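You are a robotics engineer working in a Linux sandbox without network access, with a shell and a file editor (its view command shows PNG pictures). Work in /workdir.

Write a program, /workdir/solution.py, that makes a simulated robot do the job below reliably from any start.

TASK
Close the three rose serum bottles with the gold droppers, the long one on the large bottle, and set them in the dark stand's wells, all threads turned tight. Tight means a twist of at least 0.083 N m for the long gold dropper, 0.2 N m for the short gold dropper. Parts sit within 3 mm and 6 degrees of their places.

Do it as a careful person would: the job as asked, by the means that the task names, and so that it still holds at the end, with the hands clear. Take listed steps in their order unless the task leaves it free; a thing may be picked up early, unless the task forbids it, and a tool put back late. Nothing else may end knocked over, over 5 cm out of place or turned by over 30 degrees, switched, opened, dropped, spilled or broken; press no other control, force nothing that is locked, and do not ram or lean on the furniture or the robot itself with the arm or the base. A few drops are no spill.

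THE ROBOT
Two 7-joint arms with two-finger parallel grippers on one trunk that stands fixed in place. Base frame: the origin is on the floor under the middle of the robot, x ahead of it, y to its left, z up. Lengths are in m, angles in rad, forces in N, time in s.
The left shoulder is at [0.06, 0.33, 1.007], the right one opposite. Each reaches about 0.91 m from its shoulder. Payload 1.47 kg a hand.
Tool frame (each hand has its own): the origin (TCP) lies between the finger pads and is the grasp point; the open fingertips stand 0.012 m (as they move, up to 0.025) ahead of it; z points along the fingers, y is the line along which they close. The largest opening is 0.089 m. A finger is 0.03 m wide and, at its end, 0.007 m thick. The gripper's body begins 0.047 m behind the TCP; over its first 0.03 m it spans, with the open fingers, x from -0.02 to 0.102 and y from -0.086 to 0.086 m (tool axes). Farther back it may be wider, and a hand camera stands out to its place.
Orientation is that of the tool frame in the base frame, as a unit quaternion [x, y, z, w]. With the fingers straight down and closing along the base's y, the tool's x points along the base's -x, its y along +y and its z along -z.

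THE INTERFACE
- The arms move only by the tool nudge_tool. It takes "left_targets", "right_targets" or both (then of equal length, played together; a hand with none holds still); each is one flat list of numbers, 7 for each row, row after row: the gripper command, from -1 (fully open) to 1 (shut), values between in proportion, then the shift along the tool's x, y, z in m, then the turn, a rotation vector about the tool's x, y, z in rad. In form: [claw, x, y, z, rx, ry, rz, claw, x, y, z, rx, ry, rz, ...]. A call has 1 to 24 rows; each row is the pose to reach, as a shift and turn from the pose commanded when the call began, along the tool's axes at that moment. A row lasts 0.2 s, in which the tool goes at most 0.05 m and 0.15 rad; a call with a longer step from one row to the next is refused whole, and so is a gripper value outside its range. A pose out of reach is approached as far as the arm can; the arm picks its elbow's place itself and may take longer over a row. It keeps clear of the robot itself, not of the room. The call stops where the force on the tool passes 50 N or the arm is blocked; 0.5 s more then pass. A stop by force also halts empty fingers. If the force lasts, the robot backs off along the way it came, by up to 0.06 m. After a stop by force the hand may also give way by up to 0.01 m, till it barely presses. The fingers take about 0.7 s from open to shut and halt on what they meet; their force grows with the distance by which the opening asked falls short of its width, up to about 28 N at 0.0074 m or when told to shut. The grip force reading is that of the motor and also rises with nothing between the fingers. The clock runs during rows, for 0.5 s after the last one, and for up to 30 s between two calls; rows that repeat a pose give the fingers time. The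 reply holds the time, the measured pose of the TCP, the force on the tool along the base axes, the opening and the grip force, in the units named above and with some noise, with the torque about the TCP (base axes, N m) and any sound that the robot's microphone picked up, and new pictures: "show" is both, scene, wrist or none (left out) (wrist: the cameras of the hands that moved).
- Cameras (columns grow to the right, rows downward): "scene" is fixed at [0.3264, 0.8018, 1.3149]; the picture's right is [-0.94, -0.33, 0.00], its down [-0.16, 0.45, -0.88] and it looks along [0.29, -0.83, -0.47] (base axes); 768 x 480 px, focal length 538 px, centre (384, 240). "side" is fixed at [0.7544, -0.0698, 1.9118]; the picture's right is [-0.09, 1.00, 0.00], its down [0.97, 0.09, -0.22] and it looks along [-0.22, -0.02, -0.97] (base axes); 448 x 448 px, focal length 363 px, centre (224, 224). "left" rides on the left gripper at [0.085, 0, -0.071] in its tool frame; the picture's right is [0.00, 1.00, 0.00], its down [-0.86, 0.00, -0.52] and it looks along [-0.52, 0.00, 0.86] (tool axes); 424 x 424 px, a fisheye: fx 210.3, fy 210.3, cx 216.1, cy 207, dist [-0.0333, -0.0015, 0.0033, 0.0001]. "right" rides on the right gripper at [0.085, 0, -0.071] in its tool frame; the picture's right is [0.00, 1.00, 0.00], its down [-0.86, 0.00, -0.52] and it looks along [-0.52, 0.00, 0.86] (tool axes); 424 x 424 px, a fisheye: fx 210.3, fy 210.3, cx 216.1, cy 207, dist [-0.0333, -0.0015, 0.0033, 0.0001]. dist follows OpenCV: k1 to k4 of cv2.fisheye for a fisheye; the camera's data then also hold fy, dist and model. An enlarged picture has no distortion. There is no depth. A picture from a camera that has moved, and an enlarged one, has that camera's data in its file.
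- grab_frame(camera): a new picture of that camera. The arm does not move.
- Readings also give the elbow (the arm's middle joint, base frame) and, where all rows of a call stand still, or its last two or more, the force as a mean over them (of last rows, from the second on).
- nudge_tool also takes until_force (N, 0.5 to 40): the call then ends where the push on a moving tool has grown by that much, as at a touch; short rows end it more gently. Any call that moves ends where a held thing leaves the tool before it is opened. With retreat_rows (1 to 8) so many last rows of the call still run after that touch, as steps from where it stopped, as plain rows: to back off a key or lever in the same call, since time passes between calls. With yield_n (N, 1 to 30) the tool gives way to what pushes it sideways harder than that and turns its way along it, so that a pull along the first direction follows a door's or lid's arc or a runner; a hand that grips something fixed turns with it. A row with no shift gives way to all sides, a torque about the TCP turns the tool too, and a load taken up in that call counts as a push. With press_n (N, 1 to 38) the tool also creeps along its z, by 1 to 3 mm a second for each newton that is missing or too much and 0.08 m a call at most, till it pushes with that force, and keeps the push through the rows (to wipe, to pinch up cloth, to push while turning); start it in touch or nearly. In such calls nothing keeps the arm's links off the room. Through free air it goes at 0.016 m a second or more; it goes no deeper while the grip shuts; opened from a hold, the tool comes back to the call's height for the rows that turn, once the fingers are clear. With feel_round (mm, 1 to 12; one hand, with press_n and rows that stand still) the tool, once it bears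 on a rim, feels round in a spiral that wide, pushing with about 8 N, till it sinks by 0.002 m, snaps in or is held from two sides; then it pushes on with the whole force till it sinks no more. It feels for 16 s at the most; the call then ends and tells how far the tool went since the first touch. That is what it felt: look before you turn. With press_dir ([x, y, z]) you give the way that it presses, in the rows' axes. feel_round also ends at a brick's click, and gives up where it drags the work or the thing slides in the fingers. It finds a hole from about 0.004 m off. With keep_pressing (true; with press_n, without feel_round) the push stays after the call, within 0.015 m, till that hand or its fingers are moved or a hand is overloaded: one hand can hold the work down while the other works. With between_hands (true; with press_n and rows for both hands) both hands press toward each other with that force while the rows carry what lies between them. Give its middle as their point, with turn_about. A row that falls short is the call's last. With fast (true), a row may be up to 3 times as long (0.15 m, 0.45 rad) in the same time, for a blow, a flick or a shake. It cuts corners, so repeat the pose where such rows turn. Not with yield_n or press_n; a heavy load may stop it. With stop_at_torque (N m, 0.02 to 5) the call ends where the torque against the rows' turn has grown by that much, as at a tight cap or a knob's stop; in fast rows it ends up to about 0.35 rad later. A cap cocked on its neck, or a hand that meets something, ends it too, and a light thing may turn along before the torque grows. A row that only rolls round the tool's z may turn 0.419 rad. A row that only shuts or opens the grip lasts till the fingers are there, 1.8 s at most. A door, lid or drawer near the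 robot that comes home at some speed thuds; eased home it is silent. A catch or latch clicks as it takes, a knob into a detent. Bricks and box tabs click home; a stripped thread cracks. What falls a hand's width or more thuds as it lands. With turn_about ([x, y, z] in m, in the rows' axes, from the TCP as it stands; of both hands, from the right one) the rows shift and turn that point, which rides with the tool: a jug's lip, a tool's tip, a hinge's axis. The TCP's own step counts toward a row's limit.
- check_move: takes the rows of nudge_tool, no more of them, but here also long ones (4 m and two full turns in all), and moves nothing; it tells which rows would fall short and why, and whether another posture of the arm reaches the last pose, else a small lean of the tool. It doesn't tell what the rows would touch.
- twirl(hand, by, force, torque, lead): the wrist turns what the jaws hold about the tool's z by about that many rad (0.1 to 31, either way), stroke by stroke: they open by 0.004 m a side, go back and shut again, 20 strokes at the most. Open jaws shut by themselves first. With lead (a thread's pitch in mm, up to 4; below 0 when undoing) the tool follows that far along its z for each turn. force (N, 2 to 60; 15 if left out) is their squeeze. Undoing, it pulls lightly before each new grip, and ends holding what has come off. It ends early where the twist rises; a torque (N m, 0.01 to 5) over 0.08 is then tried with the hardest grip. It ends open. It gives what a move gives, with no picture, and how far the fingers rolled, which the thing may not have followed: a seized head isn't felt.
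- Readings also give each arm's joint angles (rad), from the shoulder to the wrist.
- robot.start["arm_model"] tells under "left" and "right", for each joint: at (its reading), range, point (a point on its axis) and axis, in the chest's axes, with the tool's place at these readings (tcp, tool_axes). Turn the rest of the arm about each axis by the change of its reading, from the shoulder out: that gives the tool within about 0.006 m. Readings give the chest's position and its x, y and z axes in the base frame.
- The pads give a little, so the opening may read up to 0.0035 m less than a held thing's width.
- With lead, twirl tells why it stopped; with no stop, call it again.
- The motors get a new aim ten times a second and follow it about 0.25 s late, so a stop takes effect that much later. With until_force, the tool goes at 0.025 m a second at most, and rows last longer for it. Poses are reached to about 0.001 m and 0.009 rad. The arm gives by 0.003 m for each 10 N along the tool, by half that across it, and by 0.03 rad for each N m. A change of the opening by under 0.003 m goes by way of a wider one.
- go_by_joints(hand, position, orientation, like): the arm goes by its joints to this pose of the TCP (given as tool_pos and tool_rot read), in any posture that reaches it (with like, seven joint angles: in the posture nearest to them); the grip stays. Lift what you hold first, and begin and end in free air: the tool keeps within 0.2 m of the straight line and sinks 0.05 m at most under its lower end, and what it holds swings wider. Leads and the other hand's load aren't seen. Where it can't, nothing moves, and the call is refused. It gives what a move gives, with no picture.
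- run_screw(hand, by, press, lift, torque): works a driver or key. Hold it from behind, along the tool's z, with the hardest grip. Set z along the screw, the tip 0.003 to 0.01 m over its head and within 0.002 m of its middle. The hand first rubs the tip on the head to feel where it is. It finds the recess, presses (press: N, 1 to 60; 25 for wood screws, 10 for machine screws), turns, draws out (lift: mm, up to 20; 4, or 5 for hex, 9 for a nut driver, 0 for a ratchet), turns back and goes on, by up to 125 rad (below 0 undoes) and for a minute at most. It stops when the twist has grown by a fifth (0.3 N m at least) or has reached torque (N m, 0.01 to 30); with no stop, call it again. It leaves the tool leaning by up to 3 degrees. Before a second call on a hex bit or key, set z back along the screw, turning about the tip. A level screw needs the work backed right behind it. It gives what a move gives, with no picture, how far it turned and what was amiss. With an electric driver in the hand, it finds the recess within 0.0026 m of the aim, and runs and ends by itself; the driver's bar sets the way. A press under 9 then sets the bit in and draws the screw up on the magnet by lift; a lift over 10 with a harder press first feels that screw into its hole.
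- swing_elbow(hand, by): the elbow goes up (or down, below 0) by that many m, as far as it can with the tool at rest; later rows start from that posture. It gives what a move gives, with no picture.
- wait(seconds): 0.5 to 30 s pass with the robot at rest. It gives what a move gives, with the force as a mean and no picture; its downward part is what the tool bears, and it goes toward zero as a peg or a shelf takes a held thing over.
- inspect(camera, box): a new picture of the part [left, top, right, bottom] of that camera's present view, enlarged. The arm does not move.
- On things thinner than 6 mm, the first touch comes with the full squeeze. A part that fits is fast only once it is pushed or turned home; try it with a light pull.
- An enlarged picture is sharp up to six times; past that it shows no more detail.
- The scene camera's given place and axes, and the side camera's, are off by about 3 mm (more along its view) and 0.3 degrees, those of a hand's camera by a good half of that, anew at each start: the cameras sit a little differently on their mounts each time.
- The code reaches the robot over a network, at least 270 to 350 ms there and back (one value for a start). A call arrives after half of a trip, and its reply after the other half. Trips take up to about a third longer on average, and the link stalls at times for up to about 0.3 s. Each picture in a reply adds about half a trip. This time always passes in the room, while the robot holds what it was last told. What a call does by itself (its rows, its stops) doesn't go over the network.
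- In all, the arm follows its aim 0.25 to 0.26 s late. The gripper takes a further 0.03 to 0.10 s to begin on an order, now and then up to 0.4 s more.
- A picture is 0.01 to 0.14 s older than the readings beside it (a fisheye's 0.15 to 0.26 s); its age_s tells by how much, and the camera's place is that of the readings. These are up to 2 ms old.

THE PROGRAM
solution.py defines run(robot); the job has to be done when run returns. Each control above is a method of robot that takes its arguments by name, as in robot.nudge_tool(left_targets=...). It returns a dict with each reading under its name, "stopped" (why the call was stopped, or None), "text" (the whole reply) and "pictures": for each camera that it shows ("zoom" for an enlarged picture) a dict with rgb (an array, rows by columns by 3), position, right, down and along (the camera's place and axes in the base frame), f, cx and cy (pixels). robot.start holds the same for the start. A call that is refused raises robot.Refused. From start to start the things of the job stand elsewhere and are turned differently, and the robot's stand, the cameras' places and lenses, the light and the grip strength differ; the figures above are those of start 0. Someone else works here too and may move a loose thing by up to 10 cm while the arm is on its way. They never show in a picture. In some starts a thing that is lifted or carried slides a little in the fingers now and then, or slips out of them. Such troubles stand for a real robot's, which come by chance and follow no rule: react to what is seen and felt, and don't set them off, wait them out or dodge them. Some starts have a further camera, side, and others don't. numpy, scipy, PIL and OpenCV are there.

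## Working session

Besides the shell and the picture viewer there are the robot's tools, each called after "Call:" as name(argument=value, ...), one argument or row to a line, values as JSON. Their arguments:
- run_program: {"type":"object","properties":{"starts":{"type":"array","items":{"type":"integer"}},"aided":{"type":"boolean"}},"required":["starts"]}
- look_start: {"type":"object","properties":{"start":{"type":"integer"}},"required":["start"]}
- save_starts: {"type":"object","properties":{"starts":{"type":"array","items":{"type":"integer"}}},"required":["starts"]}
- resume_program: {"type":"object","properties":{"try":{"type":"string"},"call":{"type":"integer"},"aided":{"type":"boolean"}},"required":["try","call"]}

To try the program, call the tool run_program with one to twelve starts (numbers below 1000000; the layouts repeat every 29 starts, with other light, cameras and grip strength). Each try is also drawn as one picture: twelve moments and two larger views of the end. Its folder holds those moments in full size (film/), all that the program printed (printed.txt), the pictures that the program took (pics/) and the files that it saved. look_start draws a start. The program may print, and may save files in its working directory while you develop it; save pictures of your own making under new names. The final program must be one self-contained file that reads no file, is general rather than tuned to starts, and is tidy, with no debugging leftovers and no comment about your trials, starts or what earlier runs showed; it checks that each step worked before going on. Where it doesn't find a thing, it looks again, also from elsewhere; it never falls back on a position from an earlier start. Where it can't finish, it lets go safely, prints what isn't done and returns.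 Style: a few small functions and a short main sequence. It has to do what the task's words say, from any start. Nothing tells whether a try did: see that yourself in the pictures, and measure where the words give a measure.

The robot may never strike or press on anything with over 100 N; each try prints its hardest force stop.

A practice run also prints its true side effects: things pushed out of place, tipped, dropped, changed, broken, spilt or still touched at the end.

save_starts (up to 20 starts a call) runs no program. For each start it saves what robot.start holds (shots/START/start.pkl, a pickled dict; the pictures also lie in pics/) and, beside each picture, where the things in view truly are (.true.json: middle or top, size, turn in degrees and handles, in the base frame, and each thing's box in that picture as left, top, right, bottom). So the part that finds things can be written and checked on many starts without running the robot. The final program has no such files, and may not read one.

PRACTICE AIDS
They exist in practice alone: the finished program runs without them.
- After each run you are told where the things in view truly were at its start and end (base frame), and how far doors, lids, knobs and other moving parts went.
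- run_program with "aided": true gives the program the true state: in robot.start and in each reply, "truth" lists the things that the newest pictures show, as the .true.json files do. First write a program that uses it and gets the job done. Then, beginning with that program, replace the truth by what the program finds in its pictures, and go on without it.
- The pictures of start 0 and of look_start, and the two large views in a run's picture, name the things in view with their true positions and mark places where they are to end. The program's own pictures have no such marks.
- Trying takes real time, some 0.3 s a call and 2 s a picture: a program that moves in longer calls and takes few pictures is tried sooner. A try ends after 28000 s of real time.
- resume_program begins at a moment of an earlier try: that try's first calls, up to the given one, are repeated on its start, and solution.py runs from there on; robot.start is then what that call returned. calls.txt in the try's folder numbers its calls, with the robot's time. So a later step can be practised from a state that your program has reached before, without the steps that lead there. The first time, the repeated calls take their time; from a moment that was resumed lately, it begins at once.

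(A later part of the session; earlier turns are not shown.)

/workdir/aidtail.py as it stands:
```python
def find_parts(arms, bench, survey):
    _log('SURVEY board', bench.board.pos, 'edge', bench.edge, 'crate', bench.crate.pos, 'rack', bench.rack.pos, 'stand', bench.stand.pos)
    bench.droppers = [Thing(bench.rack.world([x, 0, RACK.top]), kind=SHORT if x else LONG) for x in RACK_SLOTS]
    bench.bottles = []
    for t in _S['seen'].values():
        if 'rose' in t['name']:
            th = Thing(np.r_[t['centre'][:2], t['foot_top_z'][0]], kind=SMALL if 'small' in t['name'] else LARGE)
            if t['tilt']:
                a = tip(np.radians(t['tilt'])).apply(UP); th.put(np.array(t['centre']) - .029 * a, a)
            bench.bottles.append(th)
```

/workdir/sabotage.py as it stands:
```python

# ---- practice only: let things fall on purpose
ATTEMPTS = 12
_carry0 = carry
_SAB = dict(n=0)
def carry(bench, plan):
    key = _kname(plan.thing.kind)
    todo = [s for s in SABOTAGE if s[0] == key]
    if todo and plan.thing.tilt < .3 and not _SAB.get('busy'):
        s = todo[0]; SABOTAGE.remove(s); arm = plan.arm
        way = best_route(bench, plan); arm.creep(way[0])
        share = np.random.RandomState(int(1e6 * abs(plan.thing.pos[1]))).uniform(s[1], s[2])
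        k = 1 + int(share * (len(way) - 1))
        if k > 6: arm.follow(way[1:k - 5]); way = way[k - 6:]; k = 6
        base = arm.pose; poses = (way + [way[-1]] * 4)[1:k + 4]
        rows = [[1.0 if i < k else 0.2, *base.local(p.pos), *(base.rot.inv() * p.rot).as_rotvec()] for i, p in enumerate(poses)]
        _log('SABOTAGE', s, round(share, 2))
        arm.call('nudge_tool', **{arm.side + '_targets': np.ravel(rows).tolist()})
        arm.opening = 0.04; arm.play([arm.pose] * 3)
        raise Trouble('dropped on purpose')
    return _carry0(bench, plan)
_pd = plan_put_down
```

```bash
cd /workdir && ls && cat build.sh && wc -l src/*.py && cmp solution.py old/final_020.py && echo same
```

```text
__pycache__
aidtail.py
build.sh
devtail.py
dv.py
ed.py
kin.py
lg.sh
lib0.py
lib1.py
lying.py
m.py
mont.py
mont2.py
moves.py
old
ovw.py
pics
probe.py
rect.py
resume_tail.py
runs
sabotage.py
shots
show_truth.py
simplan.py
slides.py
solution.py
sp1.txt
sp2.txt
src
start0
sv.py
t.py
teat.py
v
vis.py
widths.py
#!/bin/bash
cd /workdir
case $1 in
 aid) cat src/[a-z]_*.py devtail.py aidtail.py > solution.py;;
 dev) cat src/[a-z]_*.py devtail.py > solution.py;;
 sab) (cat src/[a-z]_*.py devtail.py; echo "SABOTAGE = $2"; cat sabotage.py) > solution.py;;
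 final) cat src/[a-z]_*.py > solution.py;;
esac
python -c "import ast;ast.parse(open('solution.py').read())" && wc -l solution.py
  216 src/a_head.py
  265 src/b_vision.py
  231 src/c_arm.py
  234 src/d_bench.py
  383 src/e_job.py
 1329 total
same
```

```bash
cd /workdir && cat src/a_head.py src/d_bench.py
```

```text
"""Close the three serum bottles with their gold droppers and set them in the stand.

Each bottle is brought to the front edge of the work board.  There the left hand
holds it from the side while the right hand puts the dropper in and screws it
tight.  When all three are closed they go into the wells.  Everything is found
with the hand cameras, by fitting the outlines of the known parts to pictures.
"""
import warnings
from collections import Counter
from contextlib import suppress
from dataclasses import dataclass, field, replace
from itertools import product

import cv2
import numpy as np
from scipy.ndimage import gaussian_filter, maximum_filter
from scipy.spatial.transform import Rotation as Rot

UP = np.array([0.0, 0.0, 1.0])
TABLE_TOP, BOARD_TOP = 0.755, 0.763
TRAVEL_Z = 0.955                      # an empty hand passes over everything at this height
RACK_SLOTS = (-0.048, 0.0, 0.048)
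WELL_FLOOR = 0.007
THREAD_PITCH = 3.3                    # mm


class Trouble(Exception):
    """A step did not work out as it should."""


# ---------------------------------------------------------------- places and parts

def spin(angle):
    return Rot.from_rotvec(angle * UP)


def tip(angle):
    return Rot.from_rotvec([0, angle, 0])


def flat_distance(a, b):
    return np.linalg.norm((np.asarray(a) - b)[..., :2], axis=-1)


def best_first(rated):
    """The items of (rating, item) pairs, from the highest rating down."""
    return [item for _, item in sorted(rated, key=lambda pair: -pair[0])]


@dataclass(eq=False)
class Pose:
    pos: np.ndarray
    rot: Rot = field(default_factory=Rot.identity)

    @property
    def axis(self):
        return self.rot.apply(UP)

    @property
    def tilt(self):
        return np.arccos(np.clip(self.axis[2], -1, 1))

    @property
    def lying(self):
        return self.tilt > 0.5

    def at(self, height):
        return self.pos + height * self.axis

    def world(self, points):
        return np.asarray(points) @ self.rot.as_matrix().T + self.pos

    def local(self, points):
        return (points - self.pos) @ self.rot.as_matrix()

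    def shifted(self, shift):
        return replace(self, pos=self.pos + shift)

    def backed(self, distance):
        """Drawn back along its own z, without a change of height."""
        return self.shifted(-distance * self.axis * [1, 1, 0])

    def at_level(self, z):
        return self.shifted((z - self.pos[2]) * UP)


@dataclass(eq=False)
class Hole(Pose):
    """A place down in an opening."""
    rim: float = 0.0                  # height of the opening's rim over the place


def lathe(*profile, corners=40):
    """Corners of a convex turned part from (radius, height) pairs in mm."""
    a = np.linspace(0, 2 * np.pi, corners, endpoint=False)
    return np.vstack([np.c_[r * np.cos(a), r * np.sin(a), np.full(corners, h)] for r, h in profile]) / 1000


def block(xs, ys, zs):
    """Points on a grid, given in mm."""
    return np.array([(x, y, z) for x in xs for y in ys for z in zs]) / 1000


def span(low, high, gap=9):
    return np.linspace(low, high, int(np.ceil((high - low) / gap)) + 1)


def rod(radius, low, high):
    return lathe(*[(radius, h) for h in span(low, high)], corners=12)


def box(length, width, height):
    return block(span(-length / 2, length / 2), span(-width / 2, width / 2), span(0, height, 15))


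@dataclass(eq=False)
class Kind:
    """A kind of part.  Heights count from its foot or, for a dropper, from the lower rim of its collar."""
    name: str
    room: np.ndarray                  # points that fill the room it takes up
    parts: list = ()                  # convex pieces that make up its coloured outline
    teat: list = ()                   # the white piece on top of them
    radius: float = 0.0
    grip_from: float = 0.0            # from above, the fingertips go down to here
    grip_width: float = 0.0
    waist: float = 0.0                # where it is gripped from the side
    label_top: float = -1.0           # under this a label may hide the colour
    seat: float = 0.0                 # height of the collar on a bottle when it is screwed home
    twist: float = 0.0                # tightening torque, with a margin over what is asked

    @property
    def bottom(self):
        return self.room[:, 2].min()

    @property
    def top(self):
        return self.room[:, 2].max()

    @property
    def bounds(self):
        return np.dstack([self.room.min(0), self.room.max(0)])

    @property
    def size(self):
        return np.ptp(self.room[:, :2], axis=0)


SMALL = Kind("small bottle", np.vstack([rod(12.5, 0, 36), rod(9, 42, 58)]),
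             [lathe((11, 0), (12.4, 2), (12.4, 32), (11.3, 35.5), (8.5, 38.5)),
              lathe((9.6, 39.5), (9.6, 42.5)), lathe((8.3, 38), (8.6, 54), (7.9, 58))],
             radius=0.0125, grip_from=0.044, grip_width=0.016, waist=0.0195, label_top=0.03, seat=0.0445)
LARGE = Kind("large bottle", np.vstack([rod(22, 0, 84), rod(11, 92, 112)]),
             [lathe((20, 0), (22, 2), (22, 72), (20.5, 80), (16, 88), (11, 92)),
              lathe((12, 92), (12, 96)), lathe((8.3, 92), (8.6, 108), (7.9, 112))],
             radius=0.022, grip_from=0.098, grip_width=0.016, waist=0.0395, label_top=0.06, seat=0.099)
SHORT = Kind("short dropper", np.vstack([rod(3, -38, 0), rod(11, 0, 18), rod(5, 18, 38)]),
             [lathe((10.6, 0.5), (10.6, 14), (9.7, 17.7))], [lathe((5.2, 18), (5.2, 20), (4.7, 34), (2, 37.5))],
             radius=0.011, grip_from=0.004, grip_width=0.0213, waist=0.009, twist=0.26)
LONG = Kind("long dropper", np.vstack([rod(3, -92, 0), rod(13, 0, 20), rod(5, 20, 40)]),
            [lathe((12.9, 1), (12.9, 5)), lathe((10.6, 0.5), (10.7, 17), (10.2, 19.8))],
            [lathe((5.2, 20), (5.2, 22), (4.7, 36), (2, 39.5))],
            radius=0.013, grip_from=0.0065, grip_width=0.024, waist=0.010, twist=0.14)
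STAND = Kind("stand", box(170, 72, 20), [block((-84.7, 84.7), (-35.9, 35.9), (14, 20))])
RACK = Kind("dropper rack", box(152, 72, 104))
RACK_LOAD = replace(RACK, parts=[block((-62, 62), (-14, 14), (104, 135))])
CRATE = Kind("crate", np.vstack([box(180, 96, 22), box(150, 66, 62)]))
BOARD = Kind("work board", block((-290, 290), (-100, 100), (0,)))


def capped(bottle, dropper):
    """The kind that a bottle becomes with its dropper on."""
    seat = bottle.seat
    return replace(bottle, room=np.vstack([bottle.room, dropper.room + seat * UP]),
                   parts=bottle.parts[:2] + [part + seat * UP for part in dropper.parts],
                   teat=[part + seat * UP for part in dropper.teat],
                   grip_from=seat + dropper.grip_from, grip_width=dropper.grip_width)


CAPPED = {SMALL: capped(SMALL, SHORT), LARGE: capped(LARGE, LONG)}
DROPPER_FOR = {SMALL: SHORT, LARGE: LONG}
WELLS = ((0.012, SMALL, 13.2), (0.057, SMALL, 13.2), (-0.045, LARGE, 23.0))


@dataclass(eq=False)
class Thing(Pose):
    kind: Kind = None
    tight: bool = False

    @property
    def bare(self):
        """Its kind without a dropper."""
        return next((bottle for bottle, kind in CAPPED.items() if kind is self.kind), self.kind)

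    @property
    def centre(self):
        return self.at(self.kind.waist)

    def covers(self, points):
        """Whether points lie over its footprint."""
        return (np.abs(self.local(points)[..., :2]) < self.kind.size / 2).all(-1)

    def sits_in(self, kind, well):
        return self.bare is kind and self.tilt < 0.07 and np.linalg.norm(self.pos - well.pos) < 0.004

    def turned(self, angle):
        """The same thing, turned about the upright through its centre."""
        return replace(self, pos=self.centre + spin(angle).apply(self.pos - self.centre), rot=spin(angle) * self.rot)

    def shape(self):
        return [self.world(part) for part in self.kind.parts]

    def put(self, pos, axis=UP):
        """Note a new place; a thing that is not upright gets its own -x side up."""
        self.pos = np.array(pos, float)
        self.rot = spin(np.arctan2(axis[1], axis[0])) * tip(np.arccos(np.clip(axis[2], -1, 1)))



# ---------------------------------------------------------------- planning

CLEAR = 0.012                         # more room than this is no better
TIGHT = 0.004                         # less room than this will not do
SLIDE = 0.011                         # allowance for a load that slides in the fingers
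SLIDE_TO_TEAT = 0.024                 # and for one that they may catch again by its teat
STANDOFF = 0.06                       # the holding hand comes in level from this far
TURNS = np.radians(np.arange(0, 360, 15))
BENDS = (0.0, 0.04, -0.04, 0.08, -0.08, 0.12, -0.12)


class Bench:
    """What is known of the table and of the things on it."""

    def __init__(self):
        self.board = self.edge = self.crate = self.stand = self.rack = self.fixed = None
        self.bottles, self.droppers = [], []

    def furnish(self, survey):
        """Take the places of the large things from a survey."""
        if not self.board:
            self.board, self.edge, self.crate = survey.board, survey.table_edge(), survey.crate()
        self.stand, self.rack = survey.stand(), survey.rack()
        back, middle = 1000 * self.crate.pos[:2]
        row = block(span(back - 20, back + 40, 30), span(-560, 640, 15), span(760, 910, 25))
        self.fixed = np.vstack([block([1000 * self.edge], span(-400, 400), span(660, 755)),
                                self.crate.world(CRATE.room), row[np.abs(1000 * row[:, 1] - middle) > 170]])

    def missing(self):
        """The kinds of the bottles that have not been found or, with all of them there, of their droppers."""
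        bottles = Counter(kind for _, kind, _ in WELLS) - Counter(bottle.bare for bottle in self.bottles)
        droppers = Counter(DROPPER_FOR[bottle.kind] for bottle in self.bottles if bottle.kind is bottle.bare)
        return set(bottles or droppers - Counter(dropper.kind for dropper in self.droppers))

    def add(self, thing):
        if thing:
            (self.bottles if thing.bare in CAPPED else self.droppers).append(thing)

    def floor(self, points):
        """Height of the surface under some points."""
        return np.where(self.board.covers(points), BOARD_TOP, np.where(points[..., 0] > self.edge, TABLE_TOP, 0))

    def others(self, thing):
        return [other for other in self.bottles + self.droppers if other is not thing]

    def obstacles(self, *without):
        things = [thing for thing in [self.stand, self.rack, *self.bottles, *self.droppers] if thing not in without]
        return np.vstack([self.fixed] + [thing.world(thing.kind.room) for thing in things])

    def around(self, thing, place):
        """What the hand must miss with a thing in this place; that which a dropper hangs in does not count."""
        holders = [self.rack, *self.bottles] if thing in self.droppers and not place.lying else []
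        return self.obstacles(thing, *[holder for holder in holders if holder.covers(place.pos)])

    def room(self, pose, boxes, obstacles):
        """How far some boxes in the frame of pose stay from the obstacles.  Room over the table counts threefold."""
        points, low, high = np.ascontiguousarray(pose.local(obstacles).T), boxes[..., :1], boxes[..., 1:]
        near = points[:, np.maximum(low.min(0) - points, points - high.max(0)).max(0) < CLEAR]
        apart = np.maximum(low - near, near - high).max(1).min(initial=CLEAR)
        corners = pose.world(boxes[:, (0, 1, 2), list(product((0, 1), repeat=3))].reshape(-1, 3))
        return min(apart, 3 * (corners[:, 2] - self.floor(corners)).min())

    def dropper_for(self, bottle):
        wanted = DROPPER_FOR[bottle.bare]
        return next((dropper for dropper in self.droppers if dropper.kind is wanted and not dropper.lying), None)

    def slots(self):
        return [Thing(self.rack.world([x, 0, RACK.top]), kind=SHORT) for x in RACK_SLOTS]

    def free_slots(self, dropper):
        return [Hole(slot.at(0.004), rim=-0.004) for slot in self.slots()
                if all(flat_distance(slot.pos, other.pos) > 0.02 for other in self.others(dropper))]

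    def wells(self):
        return [(kind, Hole(self.stand.world([x, 0, WELL_FLOOR]), rim=STAND.top - WELL_FLOOR)) for x, kind, _ in WELLS]

    def in_stand(self, bottle):
        return any(bottle.sits_in(*well) for well in self.wells())

    def empty_wells(self):
        return [well for well in self.wells() if not any(bottle.sits_in(*well) for bottle in self.bottles)]

    def unfinished(self):
        return ([f"a {kind.name} was not found" for kind in self.missing()] +
                [f"a {bottle.kind.name} is not closed tight" for bottle in self.bottles if not bottle.tight] +
                [f"a {bottle.kind.name} is not in its well" for bottle in self.bottles if not self.in_stand(bottle)])

    def edge_spots(self, bottle):
        """Places along the front edge of the board."""
        inward = self.board.rot.inv().apply([1, 0, 0])[1]
        y = np.sign(inward) * (bottle.kind.radius + 0.008 - BOARD.size[1] / 2)
        return [Pose(self.board.world([x, y, 0])) for x in np.arange(-0.27, 0.271, 0.01)]


@dataclass
class Plan:
    """How a thing is taken to a goal."""
    arm: Arm
    thing: Thing
    grip: Grip
    pick: Pose                        # of the hand
    goal: Pose                        # of the thing
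    turn: float                       # of the hand about the thing, at the goal

    @property
    def end(self):
        return self.grip.tool(self.goal, self.turn)


def free_turns(bench, arm, grip, thing, place):
    """(rating, turn) for the ways to have the hand at a thing in this place, the best first."""
    options, obstacles = [], bench.around(thing, place)
    for turn in TURNS:
        tool = grip.tool(place, turn)
        over = tool.at_level(max(TRAVEL_Z, tool.pos[2]))
        if tool.axis[2] < 0.01 and arm.reaches(tool) and arm.reaches(over) and not arm.shuns(tool):
            room = bench.room(tool, hand_boxes(grip.opening), obstacles)
            if room > (-0.002 if place.lying else TIGHT):
                options.append((room - 0.001 * abs(arm.roll(tool) - np.pi), turn))
    return sorted(options, reverse=True)


def routes(bench, plan, start):
    """Ways for the loaded hand from start to over its goal, each as low as the things on it allow."""
    arm, grip, obstacles = plan.arm, plan.grip, bench.obstacles(plan.thing)
    load, hand = plan.thing.kind.bounds, hand_boxes(grip.width)
    slid = -UP * (SLIDE_TO_TEAT if plan.thing.kind.teat and abs(grip.pitch) < 0.6 else SLIDE)

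    def room(tool):
        return min(bench.room(grip.thing(tool).shifted(slid), load, obstacles), bench.room(tool, hand, obstacles))

    def lowest(tool):
        while room(tool) < 0.006:
            tool = tool.shifted(0.005 * UP)
        return tool.pos[2]

    for bend in BENDS:
        way = [start] + arm.path(start, plan.end, 0.02, bend)
        apart = np.abs(np.subtract.outer(range(len(way)), range(len(way))))
        levels = np.max([lowest(tool) for tool in way] - 0.02 * np.maximum(apart - 1, 0), 1)
        way = [tool.at_level(z) for tool, z in zip(way, levels)]
        if all(map(arm.reaches, way)):
            yield way


def best_route(bench, plan):
    """The route on which the load is least exposed: short, low and away from the table's edge."""
    def exposure(way):
        points = np.array([plan.grip.thing(tool).at(plan.thing.kind.bottom) for tool in way])
        return np.sum(points[:, 2] - bench.floor(points - [0.04, 0, 0]))

    way = min(routes(bench, plan, plan.arm.pose), key=exposure, default=None)
    if not way:
        raise Trouble(f"there is no way for the {plan.thing.kind.name}")
    return way


def plan_transfer(bench, arms, thing, goal):
    """The plan with the most room for taking a thing to its goal, or None."""
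    pitches = range(0, 21, 5) if not thing.lying else (70, 90, 110, -70, -90, -110) if goal.lying else range(55, 91, 5)
    options = []
    for arm, pitch in product(arms, np.radians(pitches)):
        grip = Grip.on(thing.kind, pitch, 0.005 if thing.lying else 0.007)
        for here, first in free_turns(bench, arm, grip, thing, thing)[:1]:
            for there, last in free_turns(bench, arm, grip, thing, goal)[:4]:
                plan = Plan(arm, thing, grip, grip.tool(thing, first), goal, last)
                options.append((min(here, there) + 0.1 * there - 0.01 * (np.pi - plan.pick.tilt), plan))
    return next((plan for plan in best_first(options) if any(routes(bench, plan, plan.pick))), None)


def plan_put_down(bench, plan):
    """A plan for getting the load safely out of the hand again, or None."""
    arm, thing = plan.arm, plan.thing
    places = parking_places(bench, [arm], thing) if thing in bench.bottles else bench.free_slots(thing)
    plans = (replace(plan, goal=place, turn=turn) for place in places
             for _, turn in free_turns(bench, arm, plan.grip, thing, place)[:1])
    return next((plan for plan in plans if any(routes(bench, plan, arm.pose))), None)


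def plan_hold(bench, arms, bottle, place):
    """(room, grip, tool pose) for the left hand's hold on a bottle at this place, with the right one screwing."""
    left, right = arms
    kind, obstacles = bottle.bare, bench.obstacles(bottle)
    cap = Grip.on(CAPPED[kind], 0)
    highest = cap.tool(place, 0).pos - DROPPER_FOR[kind].bottom * UP + 0.03 * UP
    standing = bench.room(place.shifted(CLEAR * UP), kind.bounds, obstacles)
    if standing < CLEAR or place.pos[1] < -0.2 or not right.reaches(right.above(highest, np.pi)):
        return -1.0, None, None
    sweep = min(bench.room(cap.tool(place, turn), hand_boxes(cap.opening), obstacles) for turn in TURNS[::2])
    grip = Grip.on(replace(kind, waist=kind.waist + 0.0025), -1.4 if kind is SMALL else -1.25, depth=0.017)
    options = [(-1.0, 0.0, None)]
    for yaw in (0, -0.15, 0.15, -0.3, 0.3):
        tool = grip.tool(place, yaw)
        way = [tool.backed(distance) for distance in (0, STANDOFF / 2, STANDOFF)]
        if 0.35 < left.roll(tool) < 0.9 and flat_distance(tool.pos, left.shoulder) > 0.43 and not left.shuns(way[-1]):
            room = min(bench.room(pose, hand_boxes(grip.opening + 0.008), obstacles) for pose in way)
            options.append((room, -abs(yaw), tool))
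    room, _, tool = max(options, key=lambda option: option[:2])
    return min(room, sweep), grip, tool


def work_places(bench, arms, bottle):
    """Places where the bottle can be held and closed, the roomiest first."""
    stands_firm = bottle.tilt < 0.07 and np.ptp(bench.floor(bottle.world(bottle.kind.room))) == 0
    here = [Pose(bottle.pos)] if stands_firm else []
    rated = [(plan_hold(bench, arms, bottle, place)[0], place) for place in here + bench.edge_spots(bottle)]
    rated = [(room + (place in here) - 0.01 * flat_distance(place.pos, bottle.pos) - 0.005 * abs(place.pos[1]), place)
             for room, place in rated if room > 2 * TIGHT]
    return best_first(rated)


def parking_places(bench, arms, bottle):
    """Free places in the back half of the board; first those that both hands reach, then the nearest."""
    obstacles, grip = bench.obstacles(bottle), Grip.on(bottle.kind, 0)
    rated = []
    for pos in bench.board.world(block(span(-260, 260, 20), span(-75, 75, 15), (0,))):
        hands = sum(arm.reaches(arm.above(grip.tool(Pose(pos), 0).pos, np.pi)) for arm in arms)
        way = flat_distance(pos, bottle.pos)
        if hands and way > 0.04 and pos[0] > bench.board.pos[0] - 0.01 and flat_distance(obstacles, pos).min() > 0.04:
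            rated.append((hands - way, Pose(pos)))
    return best_first(rated)


def rescue_places(bench, thing):
    """Places for a thing that lies on its side: first upright ones, then ones where it lies along the board."""
    spots, obstacles = bench.board.world(block(span(-240, 240, 40), span(-60, 60, 40), (0,))), bench.obstacles(thing)
    spots = best_first((min(flat_distance(obstacles, pos).min(), 0.09) - 0.4 * pos[0] - 0.1 * abs(pos[1]), pos)
                       for pos in spots)[:8]
    upright = [Pose(pos) for pos in spots] if thing in bench.bottles else bench.free_slots(thing)
    turned = [spin(heading) * tip(np.pi / 2) for heading in (1.3, -1.3)]
    middle = [thing.kind.radius, 0, (thing.kind.bottom + thing.kind.top) / 2]
    return upright + [Pose(pos - rot.apply(middle), rot) for pos in spots for rot in turned]
```

```bash
cd /workdir && cat src/e_job.py
```

```text
# ---------------------------------------------------------------- finding things

SURVEY_STOPS = [(0.60, 0.40, 0.0), (0.60, 0.24, 0.0), (0.60, 0.08, 0.4), (0.55, 0.08, -2.5), (0.55, 0.32, -2.5)]
SURVEY_SHIFTS = np.array([(0, 0, 0), (0.05, 0.05, -0.05), (0.03, -0.07, -0.07)])


def take_turn(arms, arm):
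    """Send the other arm out of the way, unless it is holding a bottle."""
    for other in arms:
        if other is not arm and not other.sideways:
            other.go_home()
    return arm


def nearest_arm(arms, thing):
    return take_turn(arms, min(arms, key=lambda arm: flat_distance(arm.shoulder, thing.pos)))


def calibrate(arms):
    """Bring the arms into their working posture and find where each hand's camera really sits."""
    for arm in arms:
        arm.change_posture(arm.home, HOME_JOINTS)
    for arm in arms:
        take_turn(arms, arm)
        views = []
        for roll in (0.5 * np.pi, 1.5 * np.pi):
            arm.move(arm.above(np.array([0.55, 0.34 * arm.sign, 0.98]), roll))
            views += arm.finger_views()
        arm.mount = arm.mount + mount_error(views, arm.read("gripper_width"))


def wide_views(arms, shift):
    views = []
    for arm in arms:
        take_turn(arms, arm).opening = OPEN
        arm.rise()
        for x, y, roll in SURVEY_STOPS:
            arm.move(arm.above(np.array([x, y * arm.sign, 1.05]) + shift, np.pi + roll * arm.sign))
            views.append(arm.wide_view())
    return views


def close_views(arm, thing, roll=None):
    """Two enlarged pictures of a thing from different sides, the last with the hand at the given roll."""
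    if roll is None:
        roll = np.pi + np.sign(np.pi - arm.roll(arm.pose) + 1e-6) * np.pi / 4
    points = thing.world(np.vstack(thing.kind.parts))
    views = []
    arm.rise()
    for roll in (roll + np.sign(np.pi - roll + 1e-6) * np.pi / 2, roll):
        pos = np.r_[points.mean(0)[:2], TRAVEL_Z]
        while flat_distance(pos, arm.shoulder) > 0.675:
            pos -= 0.005 * spin(arm.bearing(pos)).apply([1, 0, 0])
        arm.move(arm.above(pos, roll))
        views.append(arm.close_view(points))
    return views


def identify(bench, views, options, known=None):
    """The one of these guesses that close views bear out, with its place corrected, or None."""
    turns = [0.05, 0.05, 0.15] if options[0].lying else [0, 0, 0.02 * (options[0].kind is STAND)]
    fits = [fit(guess, views, [0.004, 0.004, 0.003] + turns, bench.others(known)) for guess in options]
    found, scores = max(fits, key=lambda pair: pair[1].mean())
    if found.lying:
        corners = np.vstack(found.shape())
        found = found.shifted(np.clip(np.max(bench.floor(corners) - corners[:, 2]), -0.004, 0.004) * UP)
    elif found.bare in CAPPED:
        askew, better = fit(found, views, [0.005, 0.005, 0.001, 0.12, 0.12, 0], bench.others(known))
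        if better.mean() > scores.mean() + 0.06 and askew.tilt > 0.07:
            found, scores = askew, better
    if found.kind is not STAND:
        found.put(found.pos, found.axis)
    sunken = found.pos[2] < bench.floor(found.pos) - (0.012 if found.kind is STAND else 0.006)
    return found if scores.min() > GOOD_FIT and not sunken else None


def measure(bench, arm, thing, roll=None):
    """Correct a thing's place from close by."""
    options = [thing, thing.turned(np.pi)] if thing.kind is STAND else [thing]
    found = identify(bench, close_views(arm, thing, roll), options, thing)
    if not found:
        raise Trouble(f"the {thing.kind.name} is not where it was")
    thing.pos, thing.rot = found.pos, found.rot


def ways_to_lie(kind, spot):
    """A thing lying flat or propped up, with its waist or its shoulder over a spot on the table."""
    for heading, tilt, height in product(TURNS[::3], (1.57, 1.33, 1.09), (kind.waist, 2 * kind.waist)):
        rot = spin(heading) * tip(tilt)
        yield Thing(spot + kind.radius * np.sin(tilt) * UP - height * rot.apply(UP) * [1, 1, 0], rot, kind)


def guesses(bench, survey, kinds, lying):
    """Things of these kinds that the wide views may show, the likeliest first."""
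    known = bench.bottles + bench.droppers
    zone = ~bench.crate.covers(survey.GRID) & (survey.X > bench.edge) & (survey.X < bench.crate.pos[0] - 0.04)
    for thing, share in product(known, (0.3, 0.7)):
        zone &= flat_distance(survey.GRID, thing.at(share * thing.kind.top)) > thing.kind.radius + 0.008
    options, heights = [], np.array([0.006, 0.013, 0.02] if lying else [0.029, 0.039, 0.049])
    for spot in survey.amber_spots(BOARD_TOP + heights, zone)[:8]:
        spot[2] = bench.floor(spot) + WELL_FLOOR * bench.stand.covers(spot)
        for kind in kinds:
            options += ways_to_lie(kind, spot) if lying else [Thing(spot, kind=kind)]
    spread = [0.005, 0.005, 0, 0, 0, 0.15] if lying else [0.008, 0.008, 0.003, 0, 0, 0]
    return [thing for thing in survey.rated(options, spread, known) if not bench.crate.covers(thing.centre)]


def search(arms, bench, survey, kinds, lying):
    """Check the guesses for things of these kinds from close by."""
    tried = []
    for guess in guesses(bench, survey, kinds, lying):
        untried = all(flat_distance(guess.centre, place) > 0.02 for place in tried)
        if guess.kind in bench.missing() and untried and len(tried) < 5:
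            tried.append(guess.centre)
            guess.put(guess.pos, guess.axis)
            options = [guess, replace(guess, kind=CAPPED[guess.kind])] if guess.kind in CAPPED else [guess]
            views = close_views(nearest_arm(arms, guess), options[-1])
            turns = TURNS[::3] if lying else [0]
            bench.add(identify(bench, views, [option.turned(turn) for option in options for turn in turns]))


def look_at_rack(arms, bench):
    views = close_views(take_turn(arms, arms[1]), replace(bench.rack, kind=RACK_LOAD))
    bench.droppers = []
    for slot in bench.slots():
        bench.add(identify(bench, views, [slot, replace(slot, kind=LONG)]))


def look_round(arms, bench):
    """Find everything anew; look again from elsewhere while something is missing."""
    tightened = [bottle for bottle in bench.bottles if bottle.tight]
    bench.bottles = []
    for shift in SURVEY_SHIFTS:
        survey = Survey(wide_views(arms, shift), bench.board)
        bench.furnish(survey)
        look_at_rack(arms, bench)
        for kinds, lying in (({SMALL, LARGE}, False), ({SMALL, LARGE}, True), ({SHORT, LONG}, True)):
            if kinds & bench.missing():
                search(arms, bench, survey, kinds & bench.missing(), lying)
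        if not bench.missing():
            break
    for bottle in bench.bottles:
        before, now = ([other for other in group if other.kind is bottle.kind] for group in (tightened, bench.bottles))
        bottle.tight = len(before) >= len(now) or any(flat_distance(other.pos, bottle.pos) < 0.01 for other in before)


# ---------------------------------------------------------------- handling

def reach_for(arm, grip, tool):
    """Come down with open fingers round a thing."""
    arm.opening = grip.opening
    arm.come_down(tool)
    arm.settle(tool)


def seize(arm, grip, thing):
    arm.open_to(0)
    if abs(arm.read("gripper_width") - grip.width) > 0.0036:
        arm.open_to(grip.opening)
        raise Trouble(f"the {arm.side} hand missed the {thing.kind.name}")


def check_grip(bench, plan):
    """See that the load is still in the hand, and how far it has slid."""
    arm, grip, thing, tool = plan.arm, plan.grip, plan.thing, plan.arm.pose
    if not arm.loaded:
        raise Trouble(f"the {thing.kind.name} slipped out of the fingers")
    held, spread = replace(thing, **vars(grip.thing(tool))), 0.005
    if thing.kind.teat and arm.read("gripper_width") < 0.014:       # only the teat is still held
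        held, spread = held.at_level(tool.at(fingertips(0.01))[2] + 0.011 - thing.kind.top), 0.001
    view = arm.close_view(held.world(thing.kind.room))
    held, _ = fit(held, [view], [0, 0, spread, 0, 0, 0], bench.others(thing))
    grip.origin = tool.local(held.pos)


def carry(bench, plan):
    """Take the load over to its goal, with a look at it where the way is highest."""
    way = best_route(bench, plan)
    plan.arm.creep(way[0])
    top = np.argmax([tool.pos[2] for tool in way])
    if top:
        plan.arm.follow(way[1:top + 1])
    check_grip(bench, plan)
    if not plan.arm.follow(best_route(bench, plan)):
        raise Trouble(f"the {plan.thing.kind.name} did not get to its place")


def set_down(bench, plan):
    """Lower the load, centring each end of it over the rim of a hole, and let go when it rests."""
    arm, grip, thing, in_hole = plan.arm, plan.grip, plan.thing, isinstance(plan.goal, Hole)
    for end, gap in product(sorted({thing.kind.bottom * in_hole, 0.0}), (SLIDE + 0.002, 0.004)):
        check_grip(bench, plan)
        over = plan.end.shifted((gap - end + (in_hole and plan.goal.rim)) * UP)
        touched = arm.feel(over.pos[2], 0.004)
        arm.settle(over, grip.origin + over.rot.inv().apply(end * UP))
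    touched = touched or arm.feel(plan.end.pos[2] - SLIDE)
    for may_search in (in_hole, False):
        if arm.pose.pos[2] > plan.end.pos[2] + 0.003:
            check_grip(bench, plan)
        if arm.pose.pos[2] > plan.end.pos[2] + (0.004 if in_hole else SLIDE):
            if not may_search:
                raise Trouble(f"the {thing.kind.name} did not go home")
            arm.feel_round()
    if not touched or not arm.loaded:
        raise Trouble(f"the {thing.kind.name} did not come to rest")
    thing.put(np.r_[grip.thing(arm.pose).pos[:2], plan.goal.pos[2]], plan.goal.axis)
    arm.open_to(grip.opening)
    arm.rise()


def transfer(bench, arms, choice, thing, goal):
    """Take a thing to its goal with one of the arms of the choice; if that fails, put it down safely."""
    plan = plan_transfer(bench, choice, thing, goal)
    if plan:
        arm = take_turn(arms, plan.arm)
        measure(bench, arm, thing, arm.roll(plan.pick))
        plan = plan_transfer(bench, [arm], thing, goal)
    if not plan:
        raise Trouble(f"there is no room to move the {thing.kind.name}")
    reach_for(arm, plan.grip, plan.pick)
    seize(arm, plan.grip, thing)
    plan.grip = plan.grip.as_found(arm.pose, thing)
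    try:
        carry(bench, plan)
        set_down(bench, plan)
    except Trouble:
        plan = arm.loaded and plan_put_down(bench, plan)
        if plan:
            carry(bench, plan)
            set_down(bench, plan)
        raise
    return arm


def hold(bench, arms, bottle):
    """Take the bottle from the side with the left hand."""
    room, grip, tool = plan_hold(bench, arms, bottle, bottle)
    if room < TIGHT:
        raise Trouble(f"there is no room to hold the {bottle.kind.name}")
    left, right = arms
    for arm in arms:
        arm.go_home()
    left.change_posture(SIDE_GATE, SIDE_JOINTS)
    left.opening = grip.opening + 0.008
    left.come_down(tool.backed(STANDOFF))
    measure(bench, right, bottle)
    tool = Pose(bottle.pos - tool.rot.apply(grip.origin), tool.rot)
    left.creep(tool)
    left.settle(tool)
    seize(left, grip, bottle)


def let_go(arms):
    """Set down whatever is still held, open both hands and draw them back."""
    for arm in arms[::-1]:
        if arm.loaded and not arm.sideways:
            arm.feel(TABLE_TOP, 0.004)
        if arm.opening == 0:
            arm.open_to(arm.read("gripper_width") + 0.02)
        if arm.sideways and arm.pose.pos[2] < 0.9:
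            arm.move(arm.pose.backed(STANDOFF), 0.015)
        arm.go_home()


def screw_tight(bench, arm, bottle):
    """Turn the dropper that sits on a held bottle till it is tight."""
    dropper = Thing(bottle.at(bottle.kind.seat + 0.004), kind=DROPPER_FOR[bottle.bare])
    measure(bench, arm, dropper, np.pi)
    grip = Grip.on(dropper.kind, 0)
    reach_for(arm, grip, grip.tool(Pose(np.r_[bottle.pos[:2], dropper.pos[2]]), arm.bearing(bottle.pos) + np.pi))
    for _ in range(4):
        reply = arm.call("twirl", hand=arm.side, by=2 * np.pi, force=20, lead=THREAD_PITCH, torque=dropper.kind.twist)
        if "rose to the torque" in reply["text"]:
            break
    else:
        raise Trouble(f"the {dropper.kind.name} does not get tight")
    dropper.pos = bottle.at(bottle.kind.seat)
    measure(bench, arm, dropper)
    if dropper.pos[2] - bottle.pos[2] > bottle.kind.seat + 0.004:
        raise Trouble(f"the {dropper.kind.name} is stuck above its seat")
    bottle.tight = True


# ---------------------------------------------------------------- the job

ATTEMPTS = 8                          # each begins with a new look at everything


def move_to_one_of(bench, arms, thing, places):
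    """Take a thing to the first of the places that it can be brought to; returns whether there was one."""
    for place in places:
        if flat_distance(place.pos, thing.pos) < 1e-6:
            return True
        if plan_transfer(bench, arms, thing, place):
            measure(bench, transfer(bench, arms, arms, thing, place), thing)
            return True
    return False


def stand_up(bench, arms):
    """Set upright what lies on its side; some things have to be turned round first."""
    for thing in 2 * (bench.bottles + bench.droppers):
        if thing.lying:
            move_to_one_of(bench, arms, thing, rescue_places(bench, thing))


def park_one(bench, arms, bottles):
    """Make way by taking one of the bottles to the back half of the board."""
    if not any(move_to_one_of(bench, arms, bottle, parking_places(bench, arms, bottle)[:12]) for bottle in bottles):
        raise Trouble("there is no room to go on")


def close_bottle(bench, arms, bottle):
    right = arms[1]
    hold(bench, arms, bottle)
    measure(bench, right, bottle)
    if bottle.kind is bottle.bare:
        dropper = bench.dropper_for(bottle)
        transfer(bench, arms, [right], dropper, Hole(bottle.at(bottle.kind.top - 0.008), rim=0.008))
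        bench.droppers.remove(dropper)
        bottle.kind = CAPPED[bottle.kind]
    screw_tight(bench, right, bottle)
    let_go(arms)


def close_bottles(bench, arms):
    """Close the bottles that can be closed, the small ones first."""
    for _ in range(7):
        standing = best_first((bottle.bare is SMALL, bottle) for bottle in bench.bottles if not bottle.lying)
        waiting = [bottle for bottle in standing
                   if not bottle.tight and (bottle.kind is not bottle.bare or bench.dropper_for(bottle))]
        if not waiting:
            return
        for bottle in waiting:
            if move_to_one_of(bench, arms, bottle, work_places(bench, arms, bottle)[:6]):
                close_bottle(bench, arms, bottle)
                break
        else:
            in_front = [bottle for bottle in standing if bottle.pos[0] < bench.board.pos[0] - 0.02]
            park_one(bench, arms, sorted(in_front, key=lambda bottle: abs(bottle.pos[1] - 0.05)))


def fill_wells(bench, arms):
    for _ in range(6):
        measure(bench, nearest_arm(arms, bench.stand), bench.stand)
        loose = [bottle for bottle in bench.bottles if bottle.tight and not bottle.lying and not bench.in_stand(bottle)]
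        if not loose:
            return
        pairs = [(bottle, well) for kind, well in bench.empty_wells() for bottle in loose if bottle.bare is kind]
        if not any(move_to_one_of(bench, arms, bottle, [well]) for bottle, well in pairs):
            park_one(bench, arms, loose)


def check_result(bench, arms):
    for bottle in bench.bottles:
        measure(bench, nearest_arm(arms, bottle), bottle)
    if bench.unfinished():
        raise Trouble("some of the work is left")


def run(robot):
    warnings.simplefilter("ignore", RuntimeWarning)
    readings, bench = dict(robot.start), Bench()
    arms = [Arm(robot, side, readings) for side in ("left", "right")]
    for _ in range(ATTEMPTS):
        try:
            if not bench.board:
                calibrate(arms)
            let_go(arms)
            look_round(arms, bench)
            stand_up(bench, arms)
            close_bottles(bench, arms)
            fill_wells(bench, arms)
            check_result(bench, arms)
            break
        except (Trouble, robot.Refused) as trouble:
            print("Trouble:", trouble)
    else:
        print("Not done:", "; ".join(bench.unfinished()))
    with suppress(Trouble, robot.Refused):
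        let_go(arms)
```

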